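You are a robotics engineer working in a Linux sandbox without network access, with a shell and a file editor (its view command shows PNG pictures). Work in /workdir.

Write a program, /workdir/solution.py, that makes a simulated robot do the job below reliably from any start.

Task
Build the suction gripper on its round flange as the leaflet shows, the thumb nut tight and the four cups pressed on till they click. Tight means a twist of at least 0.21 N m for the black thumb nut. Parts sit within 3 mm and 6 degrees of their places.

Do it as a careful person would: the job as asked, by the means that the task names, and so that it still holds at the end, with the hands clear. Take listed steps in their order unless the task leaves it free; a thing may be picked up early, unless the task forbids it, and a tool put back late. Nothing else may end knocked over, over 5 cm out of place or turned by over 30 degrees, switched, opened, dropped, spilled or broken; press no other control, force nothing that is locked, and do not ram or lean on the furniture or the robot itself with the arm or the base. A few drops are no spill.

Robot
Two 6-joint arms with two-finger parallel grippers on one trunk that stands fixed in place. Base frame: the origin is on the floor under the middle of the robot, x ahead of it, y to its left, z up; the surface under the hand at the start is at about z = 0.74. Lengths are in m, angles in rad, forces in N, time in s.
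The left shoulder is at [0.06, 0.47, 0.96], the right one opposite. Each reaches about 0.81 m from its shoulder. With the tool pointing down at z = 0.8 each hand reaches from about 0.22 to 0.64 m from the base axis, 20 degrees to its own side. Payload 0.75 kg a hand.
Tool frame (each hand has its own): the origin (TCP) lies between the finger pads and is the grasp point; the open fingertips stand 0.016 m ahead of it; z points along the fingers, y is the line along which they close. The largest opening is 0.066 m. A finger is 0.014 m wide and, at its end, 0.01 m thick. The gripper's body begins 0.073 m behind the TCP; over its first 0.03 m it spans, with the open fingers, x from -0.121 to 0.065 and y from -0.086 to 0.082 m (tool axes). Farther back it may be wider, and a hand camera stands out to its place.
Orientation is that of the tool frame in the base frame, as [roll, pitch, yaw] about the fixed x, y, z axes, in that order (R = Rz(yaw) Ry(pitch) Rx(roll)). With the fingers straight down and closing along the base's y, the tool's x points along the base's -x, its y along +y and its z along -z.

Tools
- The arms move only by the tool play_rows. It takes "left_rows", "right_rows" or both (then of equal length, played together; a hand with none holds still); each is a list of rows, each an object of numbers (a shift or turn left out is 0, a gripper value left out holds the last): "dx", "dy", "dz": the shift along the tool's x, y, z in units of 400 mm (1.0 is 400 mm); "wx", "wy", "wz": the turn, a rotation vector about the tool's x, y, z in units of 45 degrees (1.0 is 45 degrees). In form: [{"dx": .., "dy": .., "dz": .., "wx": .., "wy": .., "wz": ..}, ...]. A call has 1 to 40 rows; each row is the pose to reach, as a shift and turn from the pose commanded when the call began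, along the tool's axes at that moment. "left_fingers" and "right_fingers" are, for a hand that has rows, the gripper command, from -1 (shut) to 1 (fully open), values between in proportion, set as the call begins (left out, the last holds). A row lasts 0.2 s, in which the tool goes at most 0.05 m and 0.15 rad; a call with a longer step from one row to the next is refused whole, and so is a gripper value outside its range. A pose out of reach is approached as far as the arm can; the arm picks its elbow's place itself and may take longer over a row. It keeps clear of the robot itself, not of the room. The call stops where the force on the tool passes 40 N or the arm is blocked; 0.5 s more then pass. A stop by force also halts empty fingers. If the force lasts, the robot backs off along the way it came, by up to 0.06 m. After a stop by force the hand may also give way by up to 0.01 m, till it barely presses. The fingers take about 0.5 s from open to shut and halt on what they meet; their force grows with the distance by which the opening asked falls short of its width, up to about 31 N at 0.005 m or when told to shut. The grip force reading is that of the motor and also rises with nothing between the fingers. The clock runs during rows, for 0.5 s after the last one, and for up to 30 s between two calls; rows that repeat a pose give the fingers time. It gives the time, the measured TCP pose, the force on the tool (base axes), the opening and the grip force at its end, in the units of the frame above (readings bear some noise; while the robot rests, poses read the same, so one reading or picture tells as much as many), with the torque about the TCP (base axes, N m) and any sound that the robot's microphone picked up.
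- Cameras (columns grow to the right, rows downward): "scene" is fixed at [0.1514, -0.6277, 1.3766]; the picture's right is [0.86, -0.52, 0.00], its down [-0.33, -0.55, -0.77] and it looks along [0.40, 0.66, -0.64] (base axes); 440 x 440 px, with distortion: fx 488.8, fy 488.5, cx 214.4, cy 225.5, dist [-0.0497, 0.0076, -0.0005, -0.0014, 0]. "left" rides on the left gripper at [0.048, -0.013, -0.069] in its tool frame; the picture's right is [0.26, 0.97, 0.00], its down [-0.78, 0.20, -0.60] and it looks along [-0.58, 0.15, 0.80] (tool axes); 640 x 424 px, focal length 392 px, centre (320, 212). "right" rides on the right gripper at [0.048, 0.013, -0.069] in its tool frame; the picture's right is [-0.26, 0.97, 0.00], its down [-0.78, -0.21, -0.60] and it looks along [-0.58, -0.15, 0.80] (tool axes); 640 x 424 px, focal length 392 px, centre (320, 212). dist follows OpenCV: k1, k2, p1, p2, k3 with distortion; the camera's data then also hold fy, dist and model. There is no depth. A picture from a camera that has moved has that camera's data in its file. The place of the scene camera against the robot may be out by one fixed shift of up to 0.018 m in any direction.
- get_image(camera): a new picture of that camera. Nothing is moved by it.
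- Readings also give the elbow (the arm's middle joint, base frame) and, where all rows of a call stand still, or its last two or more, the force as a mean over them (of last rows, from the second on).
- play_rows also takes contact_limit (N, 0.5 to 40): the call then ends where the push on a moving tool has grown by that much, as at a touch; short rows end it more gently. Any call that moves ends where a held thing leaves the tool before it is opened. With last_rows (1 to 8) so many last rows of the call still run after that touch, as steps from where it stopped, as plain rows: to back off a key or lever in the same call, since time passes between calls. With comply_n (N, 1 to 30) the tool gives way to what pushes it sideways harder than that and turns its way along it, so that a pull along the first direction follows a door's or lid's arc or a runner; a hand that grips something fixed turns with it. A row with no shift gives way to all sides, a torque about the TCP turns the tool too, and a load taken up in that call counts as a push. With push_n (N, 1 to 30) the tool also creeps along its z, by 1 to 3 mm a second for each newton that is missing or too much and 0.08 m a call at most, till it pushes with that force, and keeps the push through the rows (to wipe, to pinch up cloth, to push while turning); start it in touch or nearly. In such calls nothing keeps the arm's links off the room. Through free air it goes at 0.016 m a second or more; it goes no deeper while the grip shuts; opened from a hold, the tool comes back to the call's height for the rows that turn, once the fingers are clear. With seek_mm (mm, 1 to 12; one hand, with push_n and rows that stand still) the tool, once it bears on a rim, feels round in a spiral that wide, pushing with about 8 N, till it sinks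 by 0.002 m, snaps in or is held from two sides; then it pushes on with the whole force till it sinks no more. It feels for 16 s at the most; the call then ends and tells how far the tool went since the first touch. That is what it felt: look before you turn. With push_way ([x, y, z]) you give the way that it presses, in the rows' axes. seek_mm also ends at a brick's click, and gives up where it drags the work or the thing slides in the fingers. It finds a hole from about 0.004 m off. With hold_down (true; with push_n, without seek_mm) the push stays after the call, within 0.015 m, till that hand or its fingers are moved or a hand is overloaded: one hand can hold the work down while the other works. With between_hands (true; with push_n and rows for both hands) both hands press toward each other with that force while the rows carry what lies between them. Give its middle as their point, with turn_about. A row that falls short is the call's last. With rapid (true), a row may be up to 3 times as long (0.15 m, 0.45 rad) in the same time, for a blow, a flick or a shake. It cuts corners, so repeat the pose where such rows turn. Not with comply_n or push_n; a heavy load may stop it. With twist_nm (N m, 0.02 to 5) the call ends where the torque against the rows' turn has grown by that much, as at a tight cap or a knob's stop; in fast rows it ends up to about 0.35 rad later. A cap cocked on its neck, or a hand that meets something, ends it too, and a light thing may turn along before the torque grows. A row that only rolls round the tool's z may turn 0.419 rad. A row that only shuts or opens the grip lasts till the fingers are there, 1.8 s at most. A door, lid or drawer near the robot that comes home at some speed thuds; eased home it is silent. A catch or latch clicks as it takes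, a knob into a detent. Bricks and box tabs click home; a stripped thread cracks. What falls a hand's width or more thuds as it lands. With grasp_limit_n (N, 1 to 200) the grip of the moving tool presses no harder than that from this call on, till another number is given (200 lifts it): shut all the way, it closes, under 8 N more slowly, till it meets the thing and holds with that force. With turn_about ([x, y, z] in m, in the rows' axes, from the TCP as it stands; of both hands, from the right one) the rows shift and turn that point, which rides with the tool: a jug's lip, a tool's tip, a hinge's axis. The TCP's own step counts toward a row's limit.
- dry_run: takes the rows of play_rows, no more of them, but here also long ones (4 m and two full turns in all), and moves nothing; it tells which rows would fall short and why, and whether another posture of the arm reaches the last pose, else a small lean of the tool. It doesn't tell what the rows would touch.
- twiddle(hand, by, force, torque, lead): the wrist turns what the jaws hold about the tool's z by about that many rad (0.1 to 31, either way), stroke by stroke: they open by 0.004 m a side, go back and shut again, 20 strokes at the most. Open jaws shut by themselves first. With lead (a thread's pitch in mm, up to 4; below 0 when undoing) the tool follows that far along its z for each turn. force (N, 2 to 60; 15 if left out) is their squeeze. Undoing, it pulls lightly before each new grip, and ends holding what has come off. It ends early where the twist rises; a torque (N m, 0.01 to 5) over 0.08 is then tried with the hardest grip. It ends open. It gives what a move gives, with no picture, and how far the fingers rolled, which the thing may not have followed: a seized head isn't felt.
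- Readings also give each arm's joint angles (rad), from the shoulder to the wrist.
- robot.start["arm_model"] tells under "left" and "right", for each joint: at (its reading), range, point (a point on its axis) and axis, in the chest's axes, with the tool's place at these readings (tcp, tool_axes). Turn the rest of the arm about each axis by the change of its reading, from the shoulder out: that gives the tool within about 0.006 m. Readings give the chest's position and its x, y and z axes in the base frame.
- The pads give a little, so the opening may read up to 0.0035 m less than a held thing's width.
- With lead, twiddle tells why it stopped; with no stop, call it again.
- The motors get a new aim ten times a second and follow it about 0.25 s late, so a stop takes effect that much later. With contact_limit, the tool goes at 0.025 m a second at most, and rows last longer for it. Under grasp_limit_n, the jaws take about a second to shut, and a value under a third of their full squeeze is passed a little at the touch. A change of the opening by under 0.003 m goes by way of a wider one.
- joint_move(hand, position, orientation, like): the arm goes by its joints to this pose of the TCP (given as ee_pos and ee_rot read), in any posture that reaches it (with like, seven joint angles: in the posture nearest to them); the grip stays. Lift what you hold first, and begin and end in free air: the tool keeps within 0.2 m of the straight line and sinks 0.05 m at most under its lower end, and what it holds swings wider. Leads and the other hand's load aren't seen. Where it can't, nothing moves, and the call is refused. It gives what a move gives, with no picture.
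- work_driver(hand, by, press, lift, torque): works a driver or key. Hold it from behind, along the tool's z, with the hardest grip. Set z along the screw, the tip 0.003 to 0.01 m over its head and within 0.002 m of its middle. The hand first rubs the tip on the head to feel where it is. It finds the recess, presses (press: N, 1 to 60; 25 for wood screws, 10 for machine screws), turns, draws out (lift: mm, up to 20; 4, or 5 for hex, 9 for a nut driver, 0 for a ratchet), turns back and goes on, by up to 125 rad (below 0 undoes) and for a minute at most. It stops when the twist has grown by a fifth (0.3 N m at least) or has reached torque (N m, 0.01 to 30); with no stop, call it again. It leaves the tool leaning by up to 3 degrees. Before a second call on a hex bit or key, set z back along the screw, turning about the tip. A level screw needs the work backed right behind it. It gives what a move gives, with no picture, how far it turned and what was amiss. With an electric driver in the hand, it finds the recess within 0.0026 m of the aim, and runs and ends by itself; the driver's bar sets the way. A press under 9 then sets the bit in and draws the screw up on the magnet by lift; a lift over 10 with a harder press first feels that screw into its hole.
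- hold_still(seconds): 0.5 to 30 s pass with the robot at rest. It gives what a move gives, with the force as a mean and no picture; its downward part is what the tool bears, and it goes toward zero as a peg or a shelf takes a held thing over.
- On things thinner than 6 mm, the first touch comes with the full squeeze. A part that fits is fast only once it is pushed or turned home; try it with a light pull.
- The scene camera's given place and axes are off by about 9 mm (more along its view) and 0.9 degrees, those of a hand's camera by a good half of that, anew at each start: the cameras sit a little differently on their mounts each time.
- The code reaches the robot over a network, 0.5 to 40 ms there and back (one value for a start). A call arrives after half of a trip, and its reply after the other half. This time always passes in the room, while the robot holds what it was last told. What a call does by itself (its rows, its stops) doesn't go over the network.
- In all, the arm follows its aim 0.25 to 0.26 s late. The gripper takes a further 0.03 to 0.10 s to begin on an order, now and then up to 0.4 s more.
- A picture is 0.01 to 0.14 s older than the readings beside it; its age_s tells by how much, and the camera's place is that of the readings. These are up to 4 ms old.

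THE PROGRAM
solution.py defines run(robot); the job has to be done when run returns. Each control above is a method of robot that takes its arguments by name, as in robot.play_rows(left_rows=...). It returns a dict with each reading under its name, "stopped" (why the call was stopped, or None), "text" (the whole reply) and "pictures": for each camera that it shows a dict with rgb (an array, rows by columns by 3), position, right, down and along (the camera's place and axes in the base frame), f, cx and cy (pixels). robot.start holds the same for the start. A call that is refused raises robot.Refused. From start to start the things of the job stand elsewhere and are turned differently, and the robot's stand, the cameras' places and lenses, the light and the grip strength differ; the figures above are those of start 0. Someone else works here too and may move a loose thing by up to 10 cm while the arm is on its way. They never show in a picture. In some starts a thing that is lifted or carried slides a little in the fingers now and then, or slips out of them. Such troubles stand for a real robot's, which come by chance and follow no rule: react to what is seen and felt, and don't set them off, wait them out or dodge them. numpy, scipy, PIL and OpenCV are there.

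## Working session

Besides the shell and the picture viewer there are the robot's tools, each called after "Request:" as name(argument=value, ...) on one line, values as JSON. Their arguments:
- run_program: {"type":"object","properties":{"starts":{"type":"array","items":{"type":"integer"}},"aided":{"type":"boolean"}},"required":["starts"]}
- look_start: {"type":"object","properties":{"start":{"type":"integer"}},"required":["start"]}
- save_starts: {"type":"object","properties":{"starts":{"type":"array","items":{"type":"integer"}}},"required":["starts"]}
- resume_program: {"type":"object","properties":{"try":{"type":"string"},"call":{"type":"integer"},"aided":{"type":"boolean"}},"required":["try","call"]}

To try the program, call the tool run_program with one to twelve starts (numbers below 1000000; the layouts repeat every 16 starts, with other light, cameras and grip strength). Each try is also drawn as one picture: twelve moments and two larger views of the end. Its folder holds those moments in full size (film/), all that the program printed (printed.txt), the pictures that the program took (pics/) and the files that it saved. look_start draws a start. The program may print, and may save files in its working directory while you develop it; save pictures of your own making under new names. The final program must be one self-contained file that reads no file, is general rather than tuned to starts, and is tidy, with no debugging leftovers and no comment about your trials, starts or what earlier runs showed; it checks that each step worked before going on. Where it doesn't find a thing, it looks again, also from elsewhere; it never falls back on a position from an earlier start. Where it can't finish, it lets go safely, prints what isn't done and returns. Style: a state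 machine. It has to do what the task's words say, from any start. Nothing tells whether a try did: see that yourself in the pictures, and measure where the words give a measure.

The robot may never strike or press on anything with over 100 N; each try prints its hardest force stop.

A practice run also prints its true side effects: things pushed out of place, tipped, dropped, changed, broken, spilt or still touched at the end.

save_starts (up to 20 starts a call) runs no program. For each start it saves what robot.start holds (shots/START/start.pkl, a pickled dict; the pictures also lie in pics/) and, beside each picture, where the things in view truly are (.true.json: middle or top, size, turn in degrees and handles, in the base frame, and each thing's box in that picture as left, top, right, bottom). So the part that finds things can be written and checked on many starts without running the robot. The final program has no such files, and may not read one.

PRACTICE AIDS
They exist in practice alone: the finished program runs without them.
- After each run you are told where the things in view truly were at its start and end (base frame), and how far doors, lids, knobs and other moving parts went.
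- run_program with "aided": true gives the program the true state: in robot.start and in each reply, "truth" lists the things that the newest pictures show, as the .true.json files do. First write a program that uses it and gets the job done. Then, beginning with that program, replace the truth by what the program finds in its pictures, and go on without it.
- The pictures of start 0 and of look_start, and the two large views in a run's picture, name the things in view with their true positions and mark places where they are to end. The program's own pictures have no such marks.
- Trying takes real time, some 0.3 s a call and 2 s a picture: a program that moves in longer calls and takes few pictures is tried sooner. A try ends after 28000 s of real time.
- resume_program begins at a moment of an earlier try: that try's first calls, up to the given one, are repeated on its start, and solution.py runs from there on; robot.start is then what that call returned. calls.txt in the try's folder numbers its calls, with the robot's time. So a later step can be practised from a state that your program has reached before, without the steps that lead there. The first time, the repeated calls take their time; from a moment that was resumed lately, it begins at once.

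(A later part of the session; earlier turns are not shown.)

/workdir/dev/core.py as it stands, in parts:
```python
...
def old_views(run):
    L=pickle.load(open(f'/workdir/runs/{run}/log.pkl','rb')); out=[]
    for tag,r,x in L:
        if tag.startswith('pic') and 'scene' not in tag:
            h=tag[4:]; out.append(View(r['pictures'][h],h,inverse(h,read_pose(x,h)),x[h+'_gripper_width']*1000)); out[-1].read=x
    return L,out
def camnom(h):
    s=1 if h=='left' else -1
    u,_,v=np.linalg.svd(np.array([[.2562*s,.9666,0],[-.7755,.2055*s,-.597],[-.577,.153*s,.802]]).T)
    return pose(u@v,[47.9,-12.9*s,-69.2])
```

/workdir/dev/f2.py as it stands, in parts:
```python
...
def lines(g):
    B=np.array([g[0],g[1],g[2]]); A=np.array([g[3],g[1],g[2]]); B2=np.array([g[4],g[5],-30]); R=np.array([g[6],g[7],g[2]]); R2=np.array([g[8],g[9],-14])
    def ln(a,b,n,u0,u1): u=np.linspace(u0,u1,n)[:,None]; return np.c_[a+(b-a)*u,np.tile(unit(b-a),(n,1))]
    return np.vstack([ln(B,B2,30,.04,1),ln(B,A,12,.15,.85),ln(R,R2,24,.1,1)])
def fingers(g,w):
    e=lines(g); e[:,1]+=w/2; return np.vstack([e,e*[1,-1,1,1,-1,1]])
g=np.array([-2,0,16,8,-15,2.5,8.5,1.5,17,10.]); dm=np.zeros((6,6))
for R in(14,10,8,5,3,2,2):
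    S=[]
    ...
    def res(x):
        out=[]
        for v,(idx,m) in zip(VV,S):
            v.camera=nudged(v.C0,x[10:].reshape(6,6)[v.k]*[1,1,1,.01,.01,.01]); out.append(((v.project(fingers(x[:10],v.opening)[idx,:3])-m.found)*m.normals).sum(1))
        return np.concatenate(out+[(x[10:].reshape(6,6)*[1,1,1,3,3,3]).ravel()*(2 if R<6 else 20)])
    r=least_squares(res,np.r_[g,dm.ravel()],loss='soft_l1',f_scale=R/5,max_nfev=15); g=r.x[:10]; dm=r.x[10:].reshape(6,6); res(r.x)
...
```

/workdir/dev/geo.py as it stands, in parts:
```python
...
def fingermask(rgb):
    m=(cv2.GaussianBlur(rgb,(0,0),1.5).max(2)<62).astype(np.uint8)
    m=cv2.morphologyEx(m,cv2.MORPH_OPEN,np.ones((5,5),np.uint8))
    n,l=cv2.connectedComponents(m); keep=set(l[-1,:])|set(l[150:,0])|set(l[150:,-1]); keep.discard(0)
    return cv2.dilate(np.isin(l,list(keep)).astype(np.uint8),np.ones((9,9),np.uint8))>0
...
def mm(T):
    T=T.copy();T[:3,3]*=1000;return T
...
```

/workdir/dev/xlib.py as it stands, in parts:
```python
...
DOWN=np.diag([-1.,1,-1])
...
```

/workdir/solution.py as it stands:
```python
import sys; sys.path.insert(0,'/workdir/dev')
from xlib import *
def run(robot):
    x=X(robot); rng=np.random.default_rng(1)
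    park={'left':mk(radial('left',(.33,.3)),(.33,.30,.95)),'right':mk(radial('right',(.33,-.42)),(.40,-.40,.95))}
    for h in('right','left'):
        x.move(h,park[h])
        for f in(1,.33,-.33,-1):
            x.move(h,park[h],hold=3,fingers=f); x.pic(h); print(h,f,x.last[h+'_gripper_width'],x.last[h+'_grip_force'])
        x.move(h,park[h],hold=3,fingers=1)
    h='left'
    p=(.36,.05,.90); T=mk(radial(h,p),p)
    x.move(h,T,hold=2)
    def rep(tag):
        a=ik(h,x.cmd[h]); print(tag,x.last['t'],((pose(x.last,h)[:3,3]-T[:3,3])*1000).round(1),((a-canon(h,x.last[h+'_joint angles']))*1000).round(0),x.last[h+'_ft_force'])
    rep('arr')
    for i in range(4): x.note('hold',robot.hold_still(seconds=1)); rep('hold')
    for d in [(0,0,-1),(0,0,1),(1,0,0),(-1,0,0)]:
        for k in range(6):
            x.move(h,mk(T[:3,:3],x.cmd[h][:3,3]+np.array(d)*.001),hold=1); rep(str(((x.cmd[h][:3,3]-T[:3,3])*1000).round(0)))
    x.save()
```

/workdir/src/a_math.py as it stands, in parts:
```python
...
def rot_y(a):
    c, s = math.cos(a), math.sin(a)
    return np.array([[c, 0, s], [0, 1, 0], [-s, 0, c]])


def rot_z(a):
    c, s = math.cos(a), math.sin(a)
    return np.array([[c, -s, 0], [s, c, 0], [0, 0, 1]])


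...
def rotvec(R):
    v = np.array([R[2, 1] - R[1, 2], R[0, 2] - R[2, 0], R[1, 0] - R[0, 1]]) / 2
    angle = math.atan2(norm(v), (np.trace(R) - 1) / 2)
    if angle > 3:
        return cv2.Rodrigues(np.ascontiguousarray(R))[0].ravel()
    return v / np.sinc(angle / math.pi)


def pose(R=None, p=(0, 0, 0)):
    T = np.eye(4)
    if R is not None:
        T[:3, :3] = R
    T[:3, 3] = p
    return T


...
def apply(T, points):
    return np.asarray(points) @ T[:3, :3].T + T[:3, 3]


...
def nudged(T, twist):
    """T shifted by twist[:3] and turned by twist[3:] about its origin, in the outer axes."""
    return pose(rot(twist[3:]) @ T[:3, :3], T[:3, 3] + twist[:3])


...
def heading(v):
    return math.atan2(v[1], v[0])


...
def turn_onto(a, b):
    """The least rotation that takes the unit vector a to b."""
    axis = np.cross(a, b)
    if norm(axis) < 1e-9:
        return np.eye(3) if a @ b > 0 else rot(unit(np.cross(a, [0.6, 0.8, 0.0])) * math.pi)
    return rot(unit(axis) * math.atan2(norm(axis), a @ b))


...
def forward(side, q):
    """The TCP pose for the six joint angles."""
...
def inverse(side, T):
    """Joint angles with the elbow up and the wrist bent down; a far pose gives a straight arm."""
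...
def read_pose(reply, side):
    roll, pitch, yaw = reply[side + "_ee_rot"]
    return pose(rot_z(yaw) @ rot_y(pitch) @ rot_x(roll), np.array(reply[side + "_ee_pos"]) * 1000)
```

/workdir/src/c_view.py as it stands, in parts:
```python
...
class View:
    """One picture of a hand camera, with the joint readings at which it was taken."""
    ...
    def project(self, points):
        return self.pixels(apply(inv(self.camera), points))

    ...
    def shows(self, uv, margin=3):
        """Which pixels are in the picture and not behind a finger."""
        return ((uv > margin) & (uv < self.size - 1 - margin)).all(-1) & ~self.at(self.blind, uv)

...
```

View /workdir/pics/a.png

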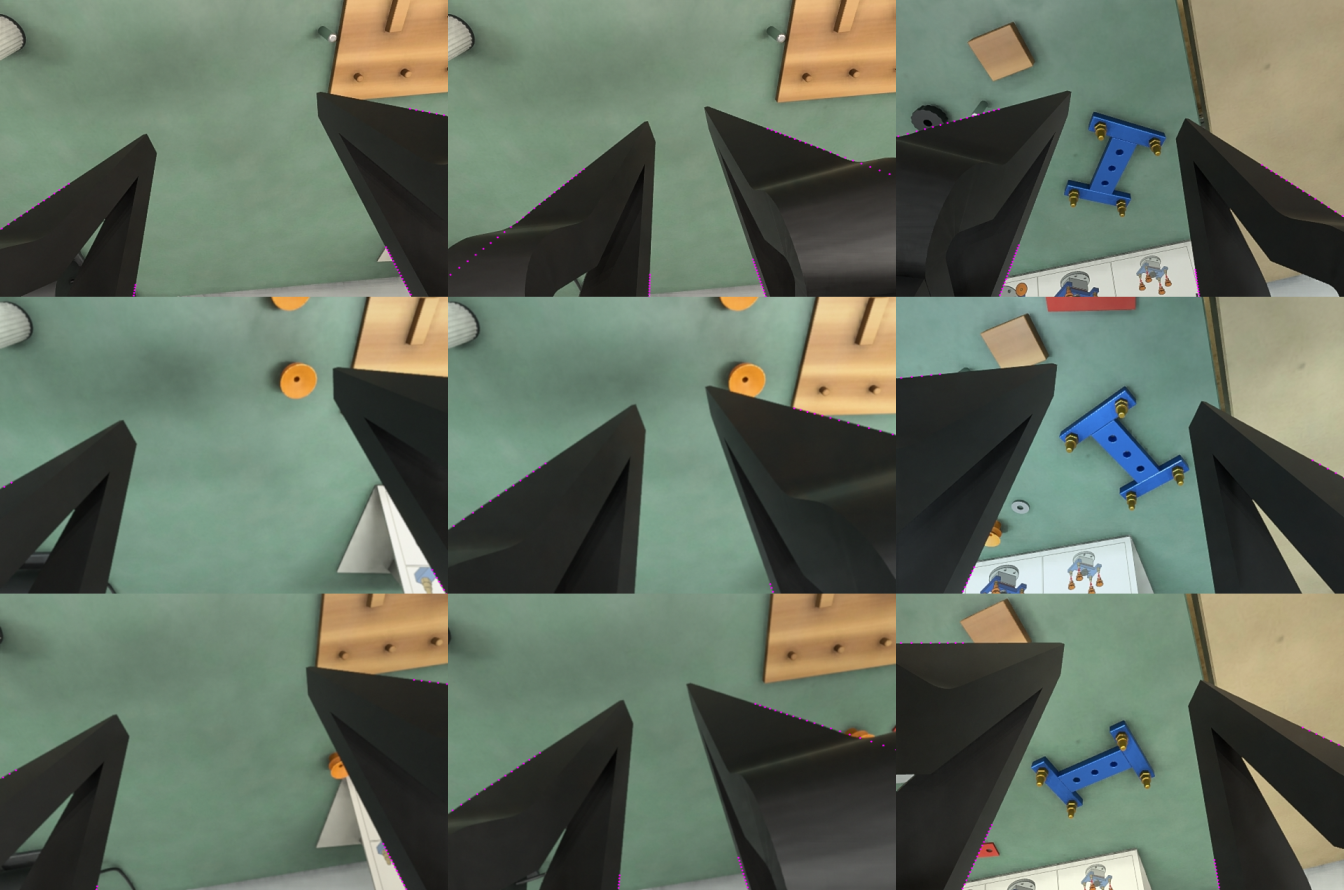

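```bash
cd /workdir/dev; python3 - <<'E'
s=open('f2.py').read()
s=s.replace("B=np.array([g[0],g[1],g[2]]); A=np.array([g[3],g[1],g[2]]); B2=np.array([g[4],g[5],-30]); R=np.array([g[6],g[7],g[2]]);","B=np.array([g[0],g[1],16]); A=np.array([7,g[3],g[2]]); B2=np.array([g[4],g[5],-30]); R=np.array([g[6],g[7],16]);")
s=s.replace("ln(B,A,12,.15,.85)","ln(A*[0,1,1],A,12,0,1)")
s=s.replace("g=np.array([-2,0,16,8,-15,2.5,8.5,1.5,17,10.])","g=np.array([-1.6,0,16,0,-18,4.5,8.3,2,14.4,15.3])")
s=s.replace("for R in(14,10,8,5,3,2,2)","for R in(10,8,5,3,2,2)")
s=s.replace("v.camera=nudged(v.C0,x[10:].reshape(6,6)[v.k]*[1,1,1,.01,.01,.01])","d=x[10:].reshape(6,6)[v.k]; v.camera=pose(rot_z(d[5]/100))@nudged(v.C0,d*[1,1,1,.01,.01,0])")
s=s.replace("[1,1,1,3,3,3]","[1,1,1,3,3,.05]")
open('f2.py','w').write(s)
E
python3 f2.py
```

```text
10 [ -1.703  -0.011  16.386   0.025 -18.227   4.576   8.315   1.971  14.274  15.263] 0.19397911225683395
8 [ -1.701  -0.009  16.405   0.024 -18.216   4.568   8.317   1.969  14.284  15.248] 0.18514852251141492
5 [ -1.61   -0.049  16.205  -0.002 -18.281   4.6     8.253   1.972  14.236  15.238] 0.16069887791290707
3 [ -1.633  -0.04   16.219  -0.007 -18.275   4.596   8.263   1.977  14.246  15.245] 0.14848843613313806
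2 [ -1.642  -0.038  16.24   -0.008 -18.287   4.6     8.263   2.     14.253  15.255] 0.14834093326254016
2 [ -1.639  -0.038  16.241  -0.008 -18.293   4.602   8.267   1.996  14.254  15.254] 0.1481966783648422
[[-0.116  0.085 -0.099  0.063  0.031  1.061]
 [ 0.306 -0.192 -0.541 -0.162  0.039  0.762]
 [ 0.102  0.054  0.569  0.1   -0.003  2.524]
 [ 0.083 -0.061  0.001 -0.231 -0.104 -0.708]
 [-0.21  -0.012  0.958  0.144  0.043  1.464]
 [-0.097 -0.076 -0.129 -0.148 -0.062 -1.155]]
```

View /workdir/pics/a.png

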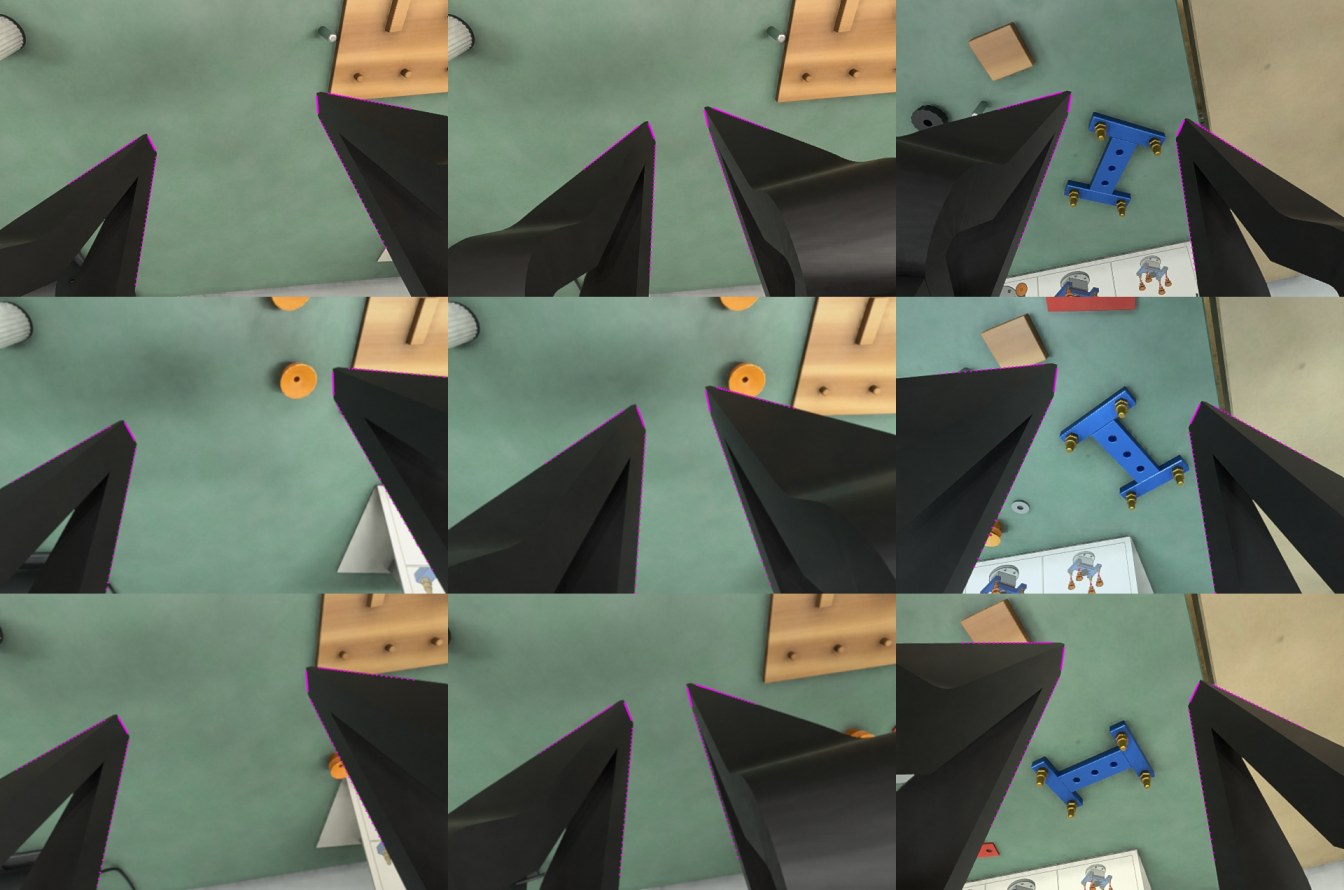

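```bash
cd /workdir/dev
cat > cov.py <<'E'
from core import *
from geo import fingermask
rng=np.random.default_rng(0)
L,V=old_views('005_start2'); v=V[4]
v.blind=fingermask(v.rgb)|fingermask(old_views('005_start0')[1][4].rgb)|fingermask(old_views('005_start4')[1][4].rgb)
X,Y=np.meshgrid(np.arange(220,661,20),np.arange(-460,461,20)); P=np.stack([X,Y,0*X+750.],-1).reshape(-1,3)
def tool(c):
    a=heading(np.array(c[:3])-SHOULDER['left']); return pose(rot_z(a)@rot_y(-deg(c[3]))@rot_z(deg(c[4]))@DOWN,c[:3])
C=[];Q=[]
while len(C)<5000:
    c=(rng.integers(27,53)*10,rng.integers(-4,40)*10,rng.integers(90,101)*10,rng.integers(-4,6)*5,rng.integers(-7,8)*15)
    T=tool(c); q=inverse('left',T)
    if q[2]<.65 or q[4]<.6 or q[4]>1.95: continue
    body=apply(T,[(-121,86,-85),(-121,-86,-85),(65,86,-85),(65,-86,-85),(0,0,16)])
    if (body[:,0]>570+(body[:,2]-740)*.45).any(): continue
    v.camera=T@camnom('left'); d=P-v.eye; r=norm(d,axis=1)
    q=v.shows(v.project(P),25)*np.clip((430-r)/130,0,1)*np.clip((-d[:,2]/r-.5)/.2,0,1)
    C.append(c);Q.append(q.reshape(X.shape))
Q=np.array(Q); Q2=Q+Q[:,::-1]
sel=[]
def val(S): return (1-np.exp(-S*1.2)).sum((-1,-2))
for it in range(6*4):
    if len(sel)==6: sel.pop(0)
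    S=Q2[sel].sum(0) if sel else 0
    sel.append(int(val(S+Q2).argmax()))
print([tuple(map(int,C[i])) for i in sel]); print((Q2[sel].sum(0)[:24:2,::2]).round(1))
E
python3 cov.py
```

```text
[(420, 120, 920, -20, 30), (280, 360, 920, -20, -45), (270, 30, 930, -15, -15), (500, 40, 930, 25, 105), (270, 320, 940, -15, 30), (470, 310, 900, -20, 30)]
[[0.9 0.9 0.9 1.8 1.7 1.5 0.4 0.1 1.  0.9 0.6 0.4]
 [0.  1.  2.  1.9 2.8 1.7 1.5 1.3 1.  1.  0.9 0.6]
 [1.  2.  2.  1.  0.9 2.1 1.9 1.4 1.1 1.  1.  0.8]
 [1.  2.  2.  2.  1.6 2.5 2.2 1.4 1.1 1.  1.  0.9]
 [1.  2.  2.  2.  2.9 1.7 1.6 1.4 1.2 1.  1.  0.9]
 [1.1 2.  1.  1.  2.  2.7 1.6 1.  0.7 1.  0.6 0.3]
 [1.3 2.3 1.3 0.9 1.9 1.7 1.  2.1 1.7 1.4 1.  0.6]
 [1.4 1.4 1.4 1.3 2.1 1.  1.  2.  1.9 1.6 1.3 0.9]
 [1.3 1.4 1.4 1.3 1.6 1.5 1.3 1.  2.  1.8 1.5 1.1]
 [1.  1.3 1.2 1.9 2.8 3.6 1.5 1.  2.  1.9 1.6 0.8]
 [1.  2.1 2.  2.  1.9 2.7 1.8 2.  2.  1.9 1.7 0.8]
 [2.  2.  2.  2.  2.  1.  1.  1.  1.  1.8 2.6 1.7]]
```

```bash
cd /workdir/src; cat > f_arm.py <<'E'

# ---------------------------------------------------------------- arms

# Spread of an arm's errors: base shift, base tilt, joint zeros, camera shift, camera turn.
ERROR_SPREAD = np.r_[6, 5, 2, np.radians([0.35, 0.35, 1.2, 0.15, 0.15, 3.5, 2.5, 1.5]),
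                     7, 5, 7, np.radians([0.6, 0.6, 0.7])]
FRICTION = np.array([0.005, 0.010, -0.014, 0.012, 0.010, 0.010])   # lag of each joint, signed for a calm dither
WIDEST = 66.0


class Arm:
    """One arm, moved in true coordinates by way of its calibration."""

    def __init__(self, robot, side):
        self.robot, self.side = robot, side
        self.reply = robot.start
        self.errors = np.zeros(len(ERROR_SPREAD))
        self.aim = self.joints      # the joint angles last commanded, as far as they are known
        picture = robot.start["pictures"][side]
        u, _, v = np.linalg.svd(np.c_[picture["right"], picture["down"], picture["along"]])
        self.given_mount = inv(read_pose(robot.start, side)) @ pose(u @ v, np.array(picture["position"]) * 1000)

    # calibration

    def base(self, errors):
        R, shoulder = rot(np.r_[errors[3:5], 0]), SHOULDER[self.side]
        return pose(R, shoulder + errors[:3] - R @ shoulder)

    def tool_at(self, joints, errors=None):
        errors = self.errors if errors is None else errors
        return self.base(errors) @ forward(self.side, joints + errors[5:11])

    def mount(self, errors=None):
        return nudged(self.given_mount, (self.errors if errors is None else errors)[11:])

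    def joints_for(self, T):
        return inverse(self.side, inv(self.base(self.errors)) @ T) - self.errors[5:11]

    def slack(self, T):
        """How far the pose keeps the joints from their limits and the arm from being straight."""
        q = self.joints_for(T)
        return min((q - JOINT_LOW).min(), (JOINT_HIGH - q).min(), q[2] - 0.3, q[4] - 0.15)

    def facing(self, p, lean=0.0, roll=0.0):
        """The pose at p that leans away from the shoulder; at roll 0 the camera is on the shoulder's side."""
        return pose(rot_z(heading(np.asarray(p) - SHOULDER[self.side])) @ rot_y(-lean) @ rot_z(roll) @ DOWN, p)

    # readings

    @property
    def joints(self):
        return inverse(self.side, read_pose(self.reply, self.side))

    @property
    def tool(self):
        return self.tool_at(self.joints)

    @property
    def opening(self):
        return self.reply[self.side + "_gripper_width"] * 1000

    @property
    def force(self):
        return np.array(self.reply[self.side + "_ft_force"])

    @property
    def torque(self):
        return np.array(self.reply[self.side + "_wrist_torque"])

    # motion

    def play(self, path, opening=None, **options):
        """Plays joint aims as rows. Returns False if a touch or a limit ended them early."""
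        options = dict(options)
        if opening is not None:
            options[self.side + "_fingers"] = float(np.clip(2 * opening / WIDEST - 1, -1, 1))
        while len(path):
            start, rows = inv(forward(self.side, self.aim)), []
            for q in path[:40]:
                step = start @ forward(self.side, q)
                turn = rotvec(step[:3, :3])
                if rows and norm(turn) > 2.7:
                    break
                rows.append(dict(zip(("dx", "dy", "dz", "wx", "wy", "wz"),
                                     np.r_[step[:3, 3] / 400, turn / deg(45)].tolist())))
            self.reply = self.robot.play_rows(**{self.side + "_rows": rows}, **options)
            if self.reply["stopped"] or "out of reach" in self.reply["text"]:
                self.aim = self.joints
                return False
            self.aim, path = np.array(path[len(rows) - 1]), path[len(rows):]
        return True

    def straight(self, start, end, pace=40.0):
        """Joint aims that take the TCP along a straight line, at most pace mm a row."""
        A, B = self.tool_at(start), self.tool_at(end)
        swing = rotvec(turn_onto(A[:3, 2], B[:3, 2]))
        turn = norm(swing) + abs(end[5] - start[5]) + abs(end[0] - start[0]) + abs(end[3] - start[3])
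        count = math.ceil(max(norm(B[:3, 3] - A[:3, 3]) / pace, turn / 0.13, 1))
        path = []
        for u in np.arange(1, count + 1) / count:
            q = self.joints_for(pose(rot(swing * u) @ A[:3, :3], A[:3, 3] + (B[:3, 3] - A[:3, 3]) * u))
            path.append(np.r_[q[:5], start[5] + (end[5] - start[5]) * u])
        return path

    def move(self, *poses, pace=40.0, rest=0, **options):
        path = [self.aim]
        for T in poses:
            path += self.straight(path[-1], self.joints_for(T), pace)
        return self.play(path[1:] + [path[-1]] * rest, **options)

    def look(self):
        return self.view(self.robot.get_image(camera=self.side)["pictures"][self.side])

    def view(self, picture):
        view = View(picture, self.side, self.joints, self.opening)
        self.place(view)
        return view

    def place(self, view):
        view.tool = self.tool_at(view.joints)
        view.camera = view.tool @ self.mount()

E
cd ..; cat > solution.py <<'E'
import sys; sys.path.insert(0,'/workdir/dev')
from core import *
SURVEY=[(270,320,940,-15,30),(280,360,920,-20,-45),(380,230,960,5,-95),(470,310,900,-20,30),(420,120,920,-20,30),(500,40,930,25,105),(270,30,930,-15,-15)]
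def run(robot):
    arms={h:Arm(robot,h) for h in('left','right')}; out=[]; f=open('log.txt','w')
    def snap(a,pic=None):
        pic=pic or robot.get_image(camera=a.side)['pictures'][a.side]
        out.append((pic,a.side,a.joints,a.opening))
    for h,a in arms.items(): snap(a,robot.start['pictures'][h])
    for h,s in(('left',1),('right',-1)): arms[h].move(arms[h].facing((300,s*400,1000)))
    for h,s in(('left',1),('right',-1)):
        a=arms[h]
        for i,(x,y,z,l,r) in enumerate(SURVEY):
            if not a.move(a.facing((x,s*y,z),deg(l),deg(s*r)),rest=2): print(h,i,a.reply['stopped'],a.reply['text'][-300:])
            snap(a)
        a.move(a.facing((300,s*400,1000)),rest=2,opening=33); snap(a)
        a.move(a.facing((300,s*400,1000)),opening=66)
    pickle.dump((out,robot.start),open('views.pkl','wb'))
    a=arms['left']; rng=np.random.default_rng(0)
    for name,amps in(('fast12',np.linspace(2.2,.5,12)*(-1)**np.arange(12)),('fast12b',np.linspace(3.5,.8,12)*(-1)**np.arange(12)),('slow8',np.repeat(np.linspace(2,.5,8)*(-1)**np.arange(8),2))):
        for k in range(4):
            T=a.facing((340+rng.uniform(-20,20),40+rng.uniform(-20,20),880+rng.uniform(-20,20)),0,rng.uniform(-1,1)); q=a.joints_for(T)
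            a.move(T,rest=1); e=[gap(T,a.tool)[:3]]; lag=a.aim-a.joints
            a.play([q+FRICTION*k for k in amps]+[q]); e.append(gap(T,a.tool)[:3]); lag2=a.aim-a.joints
            q2=a.aim+q-a.joints
            a.play([q2+FRICTION*k for k in amps]+[q2]); e.append(gap(T,a.tool)[:3])
            print(name,np.array(e).ravel().round(1),(lag*1000).round(0),(lag2*1000).round(0),file=f)
    f.close()
E
```

```text
(no output)
```

Request:
run_program(starts=[1,3,5,6,7,10,11,14])

```text
start 1: the program crashed; ended at 33 s after 17 calls; force stops 0; side effects: none; picture: runs/006_start1/film.png
truly, at the start (base frame, m): gripper flange middle [0.35, 0.138, 0.777], turned -151.0 degrees; dowel pin middle [0.28, -0.025, 0.755], turned 33.0 degrees; dowel pin middle [0.425, -0.236, 0.755], turned -7.0 degrees; red gasket middle [0.534, 0.171, 0.751], turned 33.0 degrees; blue cup frame middle [0.465, 0.301, 0.758], turned -169.0 degrees; thick washer middle [0.372, -0.191, 0.742], turned 148.0 degrees; black thumb nut middle [0.507, 0.142, 0.747], turned -157.0 degrees; orange suction cup middle [0.314, -0.148, 0.754], turned 121.0 degrees; orange suction cup middle [0.54, 0.031, 0.754], turned 135.0 degrees; orange suction cup middle [0.454, 0.099, 0.754], turned 86.0 degrees; orange suction cup middle [0.563, -0.147, 0.754], turned 167.0 degrees; wooden parts board middle [0.435, -0.075, 0.749], turned -90.0 degrees; wooden rest block middle [0.325, 0.3, 0.747], turned -90.0 degrees; new element middle [0.395, -0.49, 0.767], turned -90.0 degrees
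truly, at the end (base frame, m): gripper flange middle [0.35, 0.138, 0.777], turned -151.0 degrees; dowel pin middle [0.28, -0.025, 0.755], turned 33.0 degrees; dowel pin middle [0.425, -0.236, 0.755], turned -7.0 degrees; red gasket middle [0.534, 0.171, 0.751], turned 33.0 degrees; blue cup frame middle [0.465, 0.301, 0.758], turned -169.0 degrees; thick washer middle [0.372, -0.191, 0.742], turned 148.0 degrees; black thumb nut middle [0.507, 0.142, 0.747], turned -157.0 degrees; orange suction cup middle [0.314, -0.148, 0.754], turned 121.0 degrees; orange suction cup middle [0.54, 0.031, 0.754], turned 135.0 degrees; orange suction cup middle [0.454, 0.099, 0.754], turned 86.0 degrees; orange suction cup middle [0.563, -0.147, 0.754], turned 167.0 degrees; wooden parts board middle [0.435, -0.075, 0.749], turned -90.0 degrees; new element middle [0.395, -0.49, 0.767], turned -90.0 degrees; wooden rest block middle [0.325, 0.3, 0.747], turned -90.0 degrees; clogged element middle [0.435, -0.64, 0.799], turned -90.0 degrees
Traceback (most recent call last):
  File "solution.py", line 16, in run
    a.move(a.facing((300,s*400,1000)),rest=2,opening=33); snap(a)
    ~~~~~~^^^^^^^^^^^^^^^^^^^^^^^^^^^^^^^^^^^^^^^^^^^^^^
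  File "/workdir/src/f_arm.py", line 109, in move
    return self.play(path[1:] + [path[-1]] * rest, **options)
           ~~~~~~~~~^^^^^^^^^^^^^^^^^^^^^^^^^^^^^^^^^^^^^^^^^
  File "/workdir/src/f_arm.py", line 86, in play
    self.reply = self.robot.play_rows(**{self.side + "_rows": rows}, **options)
                 ~~~~~~~~~~~~~~~~~~~~^^^^^^^^^^^^^^^^^^^^^^^^^^^^^^^^^^^^^^^^^^
Refused: row 10 steps farther than a row can; nothing moved

start 3: the program crashed; ended at 33 s after 17 calls; force stops 0; side effects: none; picture: runs/006_start3/film.png
truly, at the start (base frame, m): gripper flange middle [0.404, 0.001, 0.777], turned -177.0 degrees; dowel pin middle [0.382, -0.104, 0.755], turned -137.0 degrees; dowel pin middle [0.589, -0.25, 0.755], turned 22.0 degrees; red gasket middle [0.338, 0.144, 0.751], turned -100.0 degrees; blue cup frame middle [0.503, 0.241, 0.758], turned -11.0 degrees; thick washer middle [0.402, -0.246, 0.742], turned 174.0 degrees; black thumb nut middle [0.533, -0.062, 0.747], turned 109.0 degrees; orange suction cup middle [0.439, 0.111, 0.754], turned -55.0 degrees; orange suction cup middle [0.541, 0.001, 0.754], turned -153.0 degrees; orange suction cup middle [0.511, 0.118, 0.754], turned 31.0 degrees; orange suction cup middle [0.338, -0.172, 0.754], turned -159.0 degrees; wooden parts board middle [0.485, -0.225, 0.749], turned -90.0 degrees; wooden rest block middle [0.371, 0.15, 0.747], turned -88.0 degrees
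truly, at the end (base frame, m): gripper flange middle [0.404, 0.001, 0.777], turned -177.0 degrees; dowel pin middle [0.382, -0.104, 0.755], turned -137.0 degrees; dowel pin middle [0.589, -0.25, 0.755], turned 22.0 degrees; red gasket middle [0.338, 0.144, 0.751], turned -100.0 degrees; blue cup frame middle [0.503, 0.241, 0.758], turned -11.0 degrees; thick washer middle [0.402, -0.246, 0.742], turned 174.0 degrees; black thumb nut middle [0.533, -0.062, 0.747], turned 109.0 degrees; orange suction cup middle [0.439, 0.111, 0.754], turned -55.0 degrees; orange suction cup middle [0.541, 0.001, 0.754], turned -153.0 degrees; orange suction cup middle [0.511, 0.118, 0.754], turned 31.0 degrees; orange suction cup middle [0.338, -0.172, 0.754], turned -159.0 degrees; wooden rest block middle [0.371, 0.15, 0.747], turned -88.0 degrees; wooden parts board middle [0.485, -0.225, 0.749], turned -90.0 degrees; new element middle [0.445, -0.64, 0.767], turned -90.0 degrees
Traceback (most recent call last):
  File "solution.py", line 16, in run
    a.move(a.facing((300,s*400,1000)),rest=2,opening=33); snap(a)
    ~~~~~~^^^^^^^^^^^^^^^^^^^^^^^^^^^^^^^^^^^^^^^^^^^^^^
  File "/workdir/src/f_arm.py", line 109, in move
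    return self.play(path[1:] + [path[-1]] * rest, **options)
           ~~~~~~~~~^^^^^^^^^^^^^^^^^^^^^^^^^^^^^^^^^^^^^^^^^
  File "/workdir/src/f_arm.py", line 86, in play
    self.reply = self.robot.play_rows(**{self.side + "_rows": rows}, **options)
                 ~~~~~~~~~~~~~~~~~~~~^^^^^^^^^^^^^^^^^^^^^^^^^^^^^^^^^^^^^^^^^^
Refused: row 10 steps farther than a row can; nothing moved

start 5: the program crashed; ended at 33 s after 17 calls; force stops 0; side effects: none; picture: runs/006_start5/film.png
truly, at the start (base frame, m): gripper flange middle [0.518, -0.06, 0.777], turned -108.0 degrees; dowel pin middle [0.256, -0.041, 0.755], turned -92.0 degrees; dowel pin middle [0.369, -0.063, 0.755], turned -111.0 degrees; red gasket middle [0.323, 0.197, 0.742], turned -13.0 degrees; blue cup frame middle [0.539, 0.142, 0.758], turned 38.0 degrees; thick washer middle [0.392, -0.414, 0.742], turned 61.0 degrees; black thumb nut middle [0.407, 0.0, 0.747], turned -123.0 degrees; orange suction cup middle [0.503, -0.308, 0.762], turned -83.0 degrees; orange suction cup middle [0.268, -0.187, 0.754], turned -127.0 degrees; orange suction cup middle [0.343, -0.21, 0.754], turned -124.0 degrees; orange suction cup middle [0.318, -0.109, 0.754], turned 148.0 degrees; wooden rest block middle [0.325, 0.1, 0.747], turned -90.0 degrees; wooden parts board middle [0.459, -0.245, 0.749], turned -90.0 degrees
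truly, at the end (base frame, m): gripper flange middle [0.518, -0.06, 0.777], turned -108.0 degrees; dowel pin middle [0.256, -0.041, 0.755], turned -92.0 degrees; dowel pin middle [0.369, -0.063, 0.755], turned -111.0 degrees; red gasket middle [0.323, 0.197, 0.742], turned -13.0 degrees; blue cup frame middle [0.539, 0.142, 0.758], turned 38.0 degrees; thick washer middle [0.392, -0.414, 0.742], turned 61.0 degrees; black thumb nut middle [0.407, 0.0, 0.747], turned -123.0 degrees; orange suction cup middle [0.503, -0.308, 0.762], turned -83.0 degrees; orange suction cup middle [0.268, -0.187, 0.754], turned -127.0 degrees; orange suction cup middle [0.343, -0.21, 0.754], turned -124.0 degrees; orange suction cup middle [0.318, -0.109, 0.754], turned 148.0 degrees; wooden rest block middle [0.325, 0.1, 0.747], turned -90.0 degrees; wooden parts board middle [0.459, -0.245, 0.749], turned -90.0 degrees; new element middle [0.395, -0.69, 0.767], turned -90.0 degrees
Traceback (most recent call last):
  File "solution.py", line 16, in run
    a.move(a.facing((300,s*400,1000)),rest=2,opening=33); snap(a)
    ~~~~~~^^^^^^^^^^^^^^^^^^^^^^^^^^^^^^^^^^^^^^^^^^^^^^
  File "/workdir/src/f_arm.py", line 109, in move
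    return self.play(path[1:] + [path[-1]] * rest, **options)
           ~~~~~~~~~^^^^^^^^^^^^^^^^^^^^^^^^^^^^^^^^^^^^^^^^^
  File "/workdir/src/f_arm.py", line 86, in play
    self.reply = self.robot.play_rows(**{self.side + "_rows": rows}, **options)
                 ~~~~~~~~~~~~~~~~~~~~^^^^^^^^^^^^^^^^^^^^^^^^^^^^^^^^^^^^^^^^^^
Refused: row 10 steps farther than a row can; nothing moved

start 6: the program crashed; ended at 34 s after 17 calls; force stops 0; side effects: none; picture: runs/006_start6/film.png
truly, at the start (base frame, m): gripper flange middle [0.541, 0.206, 0.777], turned 13.0 degrees; dowel pin middle [0.389, 0.094, 0.755], turned -127.0 degrees; dowel pin middle [0.419, 0.003, 0.755], turned 134.0 degrees; red gasket middle [0.297, 0.267, 0.742], turned 6.0 degrees; blue cup frame middle [0.554, 0.009, 0.758], turned -31.0 degrees; thick washer middle [0.553, -0.172, 0.742], turned 5.0 degrees; black thumb nut middle [0.305, -0.158, 0.747], turned 154.0 degrees; orange suction cup middle [0.428, -0.164, 0.762], turned 93.0 degrees; orange suction cup middle [0.293, -0.255, 0.754], turned -33.0 degrees; orange suction cup middle [0.376, -0.031, 0.754], turned 60.0 degrees; orange suction cup middle [0.404, -0.048, 0.76], turned 4.0 degrees; wooden parts board middle [0.426, -0.193, 0.749], turned -85.0 degrees; wooden rest block middle [0.325, 0.2, 0.747], turned -90.0 degrees; new element middle [0.395, -0.59, 0.767], turned -90.0 degrees
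truly, at the end (base frame, m): gripper flange middle [0.541, 0.206, 0.777], turned 13.0 degrees; dowel pin middle [0.389, 0.094, 0.755], turned -127.0 degrees; dowel pin middle [0.419, 0.003, 0.755], turned 134.0 degrees; red gasket middle [0.297, 0.267, 0.742], turned 6.0 degrees; blue cup frame middle [0.554, 0.009, 0.758], turned -31.0 degrees; thick washer middle [0.553, -0.172, 0.742], turned 5.0 degrees; black thumb nut middle [0.305, -0.158, 0.747], turned 154.0 degrees; orange suction cup middle [0.428, -0.164, 0.762], turned 93.0 degrees; orange suction cup middle [0.293, -0.255, 0.754], turned -33.0 degrees; orange suction cup middle [0.376, -0.031, 0.754], turned 60.0 degrees; orange suction cup middle [0.404, -0.048, 0.76], turned 4.0 degrees; wooden rest block middle [0.325, 0.2, 0.747], turned -90.0 degrees; new element middle [0.395, -0.59, 0.767], turned -90.0 degrees; wooden parts board middle [0.426, -0.193, 0.749], turned -85.0 degrees
Traceback (most recent call last):
  File "solution.py", line 16, in run
    a.move(a.facing((300,s*400,1000)),rest=2,opening=33); snap(a)
    ~~~~~~^^^^^^^^^^^^^^^^^^^^^^^^^^^^^^^^^^^^^^^^^^^^^^
  File "/workdir/src/f_arm.py", line 109, in move
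    return self.play(path[1:] + [path[-1]] * rest, **options)
           ~~~~~~~~~^^^^^^^^^^^^^^^^^^^^^^^^^^^^^^^^^^^^^^^^^
  File "/workdir/src/f_arm.py", line 86, in play
    self.reply = self.robot.play_rows(**{self.side + "_rows": rows}, **options)
                 ~~~~~~~~~~~~~~~~~~~~^^^^^^^^^^^^^^^^^^^^^^^^^^^^^^^^^^^^^^^^^^
Refused: row 10 steps farther than a row can; nothing moved

start 7: the program crashed; ended at 33 s after 17 calls; force stops 0; side effects: none; picture: runs/006_start7/film.png
truly, at the start (base frame, m): gripper flange middle [0.435, 0.165, 0.777], turned -120.0 degrees; dowel pin middle [0.414, 0.071, 0.755], turned 80.0 degrees; dowel pin middle [0.508, -0.124, 0.763], turned -15.0 degrees; red gasket middle [0.361, 0.396, 0.742], turned 30.0 degrees; blue cup frame middle [0.52, 0.355, 0.758], turned -149.0 degrees; thick washer middle [0.386, -0.153, 0.742], turned 45.0 degrees; black thumb nut middle [0.32, 0.089, 0.747], turned 102.0 degrees; orange suction cup middle [0.63, -0.106, 0.754], turned 20.0 degrees; orange suction cup middle [0.309, 0.01, 0.754], turned 72.0 degrees; orange suction cup middle [0.326, -0.106, 0.754], turned -36.0 degrees; orange suction cup middle [0.577, 0.196, 0.754], turned 129.0 degrees; wooden parts board middle [0.451, -0.078, 0.749], turned -83.0 degrees; wooden rest block middle [0.375, 0.3, 0.747], turned -90.0 degrees; red mushroom head middle [0.395, 0.66, 0.754], turned -90.0 degrees
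truly, at the end (base frame, m): gripper flange middle [0.435, 0.165, 0.777], turned -120.0 degrees; dowel pin middle [0.414, 0.071, 0.755], turned 80.0 degrees; dowel pin middle [0.508, -0.124, 0.763], turned -15.0 degrees; red gasket middle [0.361, 0.396, 0.742], turned 30.0 degrees; blue cup frame middle [0.52, 0.355, 0.758], turned -149.0 degrees; thick washer middle [0.386, -0.153, 0.742], turned 45.0 degrees; black thumb nut middle [0.32, 0.089, 0.747], turned 102.0 degrees; orange suction cup middle [0.63, -0.106, 0.754], turned 20.0 degrees; orange suction cup middle [0.309, 0.01, 0.754], turned 72.0 degrees; orange suction cup middle [0.326, -0.106, 0.754], turned -36.0 degrees; orange suction cup middle [0.577, 0.196, 0.754], turned 129.0 degrees; wooden parts board middle [0.451, -0.078, 0.749], turned -83.0 degrees; new element middle [0.445, -0.49, 0.767], turned -90.0 degrees; wooden rest block middle [0.375, 0.3, 0.747], turned -90.0 degrees; clogged element middle [0.485, -0.64, 0.799], turned -90.0 degrees
Traceback (most recent call last):
  File "solution.py", line 16, in run
    a.move(a.facing((300,s*400,1000)),rest=2,opening=33); snap(a)
    ~~~~~~^^^^^^^^^^^^^^^^^^^^^^^^^^^^^^^^^^^^^^^^^^^^^^
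  File "/workdir/src/f_arm.py", line 109, in move
    return self.play(path[1:] + [path[-1]] * rest, **options)
           ~~~~~~~~~^^^^^^^^^^^^^^^^^^^^^^^^^^^^^^^^^^^^^^^^^
  File "/workdir/src/f_arm.py", line 86, in play
    self.reply = self.robot.play_rows(**{self.side + "_rows": rows}, **options)
                 ~~~~~~~~~~~~~~~~~~~~^^^^^^^^^^^^^^^^^^^^^^^^^^^^^^^^^^^^^^^^^^
Refused: row 10 steps farther than a row can; nothing moved

start 10: the program crashed; ended at 34 s after 17 calls; force stops 0; side effects: none; picture: runs/006_start10/film.png
truly, at the start (base frame, m): gripper flange middle [0.372, 0.171, 0.777], turned -179.0 degrees; dowel pin middle [0.481, -0.029, 0.763], turned -157.0 degrees; dowel pin middle [0.428, -0.194, 0.763], turned -172.0 degrees; red gasket middle [0.381, 0.386, 0.742], turned -58.0 degrees; blue cup frame middle [0.543, 0.352, 0.758], turned 141.0 degrees; thick washer middle [0.379, 0.084, 0.742], turned 113.0 degrees; black thumb nut middle [0.292, -0.178, 0.747], turned -37.0 degrees; orange suction cup middle [0.384, 0.283, 0.754], turned 175.0 degrees; orange suction cup middle [0.28, -0.032, 0.754], turned 71.0 degrees; orange suction cup middle [0.297, 0.082, 0.754], turned 14.0 degrees; orange suction cup middle [0.545, 0.125, 0.754], turned -74.0 degrees; wooden parts board middle [0.421, -0.099, 0.749], turned -91.0 degrees; wooden rest block middle [0.325, 0.3, 0.747], turned -90.0 degrees
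truly, at the end (base frame, m): gripper flange middle [0.372, 0.171, 0.777], turned -179.0 degrees; dowel pin middle [0.481, -0.029, 0.763], turned -157.0 degrees; red gasket middle [0.381, 0.386, 0.742], turned -58.0 degrees; blue cup frame middle [0.543, 0.352, 0.758], turned 141.0 degrees; thick washer middle [0.379, 0.084, 0.742], turned 113.0 degrees; black thumb nut middle [0.292, -0.178, 0.747], turned -37.0 degrees; orange suction cup middle [0.384, 0.283, 0.754], turned 175.0 degrees; orange suction cup middle [0.28, -0.032, 0.754], turned 71.0 degrees; orange suction cup middle [0.297, 0.082, 0.754], turned 14.0 degrees; orange suction cup middle [0.545, 0.125, 0.754], turned -74.0 degrees; new element middle [0.395, -0.49, 0.767], turned -90.0 degrees; wooden parts board middle [0.421, -0.099, 0.749], turned -91.0 degrees; wooden rest block middle [0.325, 0.3, 0.747], turned -90.0 degrees; clogged element middle [0.435, -0.64, 0.799], turned -90.0 degrees
Traceback (most recent call last):
  File "solution.py", line 16, in run
    a.move(a.facing((300,s*400,1000)),rest=2,opening=33); snap(a)
    ~~~~~~^^^^^^^^^^^^^^^^^^^^^^^^^^^^^^^^^^^^^^^^^^^^^^
  File "/workdir/src/f_arm.py", line 109, in move
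    return self.play(path[1:] + [path[-1]] * rest, **options)
           ~~~~~~~~~^^^^^^^^^^^^^^^^^^^^^^^^^^^^^^^^^^^^^^^^^
  File "/workdir/src/f_arm.py", line 86, in play
    self.reply = self.robot.play_rows(**{self.side + "_rows": rows}, **options)
                 ~~~~~~~~~~~~~~~~~~~~^^^^^^^^^^^^^^^^^^^^^^^^^^^^^^^^^^^^^^^^^^
Refused: row 10 steps farther than a row can; nothing moved

start 11: the program crashed; ended at 33 s after 17 calls; force stops 0; side effects: none; picture: runs/006_start11/film.png
truly, at the start (base frame, m): gripper flange middle [0.239, 0.049, 0.777], turned 83.0 degrees; dowel pin middle [0.282, -0.079, 0.755], turned 68.0 degrees; dowel pin middle [0.454, -0.015, 0.755], turned 128.0 degrees; red gasket middle [0.27, 0.209, 0.752], turned -90.0 degrees; blue cup frame middle [0.409, 0.174, 0.758], turned -69.0 degrees; thick washer middle [0.449, -0.367, 0.742], turned 28.0 degrees; black thumb nut middle [0.557, -0.108, 0.747], turned -29.0 degrees; orange suction cup middle [0.262, -0.238, 0.754], turned -46.0 degrees; orange suction cup middle [0.376, -0.08, 0.754], turned -46.0 degrees; orange suction cup middle [0.409, 0.059, 0.754], turned -171.0 degrees; orange suction cup middle [0.381, 0.001, 0.754], turned 171.0 degrees; wooden parts board middle [0.385, -0.225, 0.749], turned -90.0 degrees; wooden rest block middle [0.238, 0.185, 0.747], turned -110.0 degrees; clear relay middle [0.495, 0.535, 0.766], turned -90.0 degrees; gripper leaflet middle [0.716, 0.014, 0.873], turned -89.0 degrees; clear relay middle [0.495, 0.585, 0.766], turned -90.0 degrees
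truly, at the end (base frame, m): gripper flange middle [0.239, 0.049, 0.777], turned 83.0 degrees; dowel pin middle [0.282, -0.079, 0.755], turned 68.0 degrees; dowel pin middle [0.454, -0.015, 0.755], turned 128.0 degrees; blue cup frame middle [0.409, 0.174, 0.758], turned -69.0 degrees; thick washer middle [0.449, -0.367, 0.742], turned 28.0 degrees; black thumb nut middle [0.557, -0.108, 0.747], turned -29.0 degrees; orange suction cup middle [0.262, -0.238, 0.754], turned -46.0 degrees; orange suction cup middle [0.376, -0.08, 0.754], turned -46.0 degrees; orange suction cup middle [0.409, 0.059, 0.754], turned -171.0 degrees; orange suction cup middle [0.381, 0.001, 0.754], turned 171.0 degrees; wooden parts board middle [0.385, -0.225, 0.749], turned -90.0 degrees; new element middle [0.345, -0.64, 0.767], turned -90.0 degrees; clogged element middle [0.385, -0.79, 0.799], turned -90.0 degrees; gripper leaflet middle [0.716, 0.014, 0.873], turned -89.0 degrees
Traceback (most recent call last):
  File "solution.py", line 16, in run
    a.move(a.facing((300,s*400,1000)),rest=2,opening=33); snap(a)
    ~~~~~~^^^^^^^^^^^^^^^^^^^^^^^^^^^^^^^^^^^^^^^^^^^^^^
  File "/workdir/src/f_arm.py", line 109, in move
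    return self.play(path[1:] + [path[-1]] * rest, **options)
           ~~~~~~~~~^^^^^^^^^^^^^^^^^^^^^^^^^^^^^^^^^^^^^^^^^
  File "/workdir/src/f_arm.py", line 86, in play
    self.reply = self.robot.play_rows(**{self.side + "_rows": rows}, **options)
                 ~~~~~~~~~~~~~~~~~~~~^^^^^^^^^^^^^^^^^^^^^^^^^^^^^^^^^^^^^^^^^^
Refused: row 10 steps farther than a row can; nothing moved

start 14: the program crashed; ended at 33 s after 17 calls; force stops 0; side effects: none; picture: runs/006_start14/film.png
truly, at the start (base frame, m): gripper flange middle [0.402, 0.155, 0.777], turned -12.0 degrees; dowel pin middle [0.496, 0.157, 0.755], turned -103.0 degrees; dowel pin middle [0.519, 0.106, 0.755], turned -121.0 degrees; red gasket middle [0.285, 0.134, 0.742], turned -55.0 degrees; blue cup frame middle [0.442, 0.313, 0.758], turned -15.0 degrees; thick washer middle [0.292, 0.025, 0.742], turned -159.0 degrees; black thumb nut middle [0.293, -0.143, 0.747], turned -124.0 degrees; orange suction cup middle [0.305, 0.23, 0.754], turned 77.0 degrees; orange suction cup middle [0.355, -0.06, 0.753], turned 34.0 degrees; orange suction cup middle [0.498, -0.261, 0.754], turned 136.0 degrees; orange suction cup middle [0.527, 0.066, 0.754], turned 6.0 degrees; wooden rest block middle [0.325, 0.3, 0.747], turned -90.0 degrees; wooden parts board middle [0.431, -0.08, 0.749], turned -93.0 degrees; gripper leaflet middle [0.692, 0.143, 0.873], turned -99.0 degrees
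truly, at the end (base frame, m): gripper flange middle [0.402, 0.155, 0.777], turned -12.0 degrees; dowel pin middle [0.496, 0.157, 0.755], turned -103.0 degrees; dowel pin middle [0.519, 0.106, 0.755], turned -121.0 degrees; red gasket middle [0.285, 0.134, 0.742], turned -55.0 degrees; blue cup frame middle [0.442, 0.313, 0.758], turned -15.0 degrees; thick washer middle [0.292, 0.025, 0.742], turned -159.0 degrees; black thumb nut middle [0.293, -0.143, 0.747], turned -124.0 degrees; orange suction cup middle [0.305, 0.23, 0.754], turned 77.0 degrees; orange suction cup middle [0.355, -0.06, 0.753], turned 34.0 degrees; orange suction cup middle [0.498, -0.261, 0.754], turned 136.0 degrees; orange suction cup middle [0.527, 0.066, 0.754], turned 6.0 degrees; new element middle [0.395, -0.49, 0.767], turned -90.0 degrees; wooden parts board middle [0.431, -0.08, 0.749], turned -93.0 degrees; wooden rest block middle [0.325, 0.3, 0.747], turned -90.0 degrees; clogged element middle [0.435, -0.64, 0.799], turned -90.0 degrees; gripper leaflet middle [0.692, 0.143, 0.873], turned -99.0 degrees
Traceback (most recent call last):
  File "solution.py", line 16, in run
    a.move(a.facing((300,s*400,1000)),rest=2,opening=33); snap(a)
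    ~~~~~~^^^^^^^^^^^^^^^^^^^^^^^^^^^^^^^^^^^^^^^^^^^^^^
  File "/workdir/src/f_arm.py", line 109, in move
    return self.play(path[1:] + [path[-1]] * rest, **options)
           ~~~~~~~~~^^^^^^^^^^^^^^^^^^^^^^^^^^^^^^^^^^^^^^^^^
  File "/workdir/src/f_arm.py", line 86, in play
    self.reply = self.robot.play_rows(**{self.side + "_rows": rows}, **options)
                 ~~~~~~~~~~~~~~~~~~~~^^^^^^^^^^^^^^^^^^^^^^^^^^^^^^^^^^^^^^^^^^
Refused: row 10 steps farther than a row can; nothing moved
```

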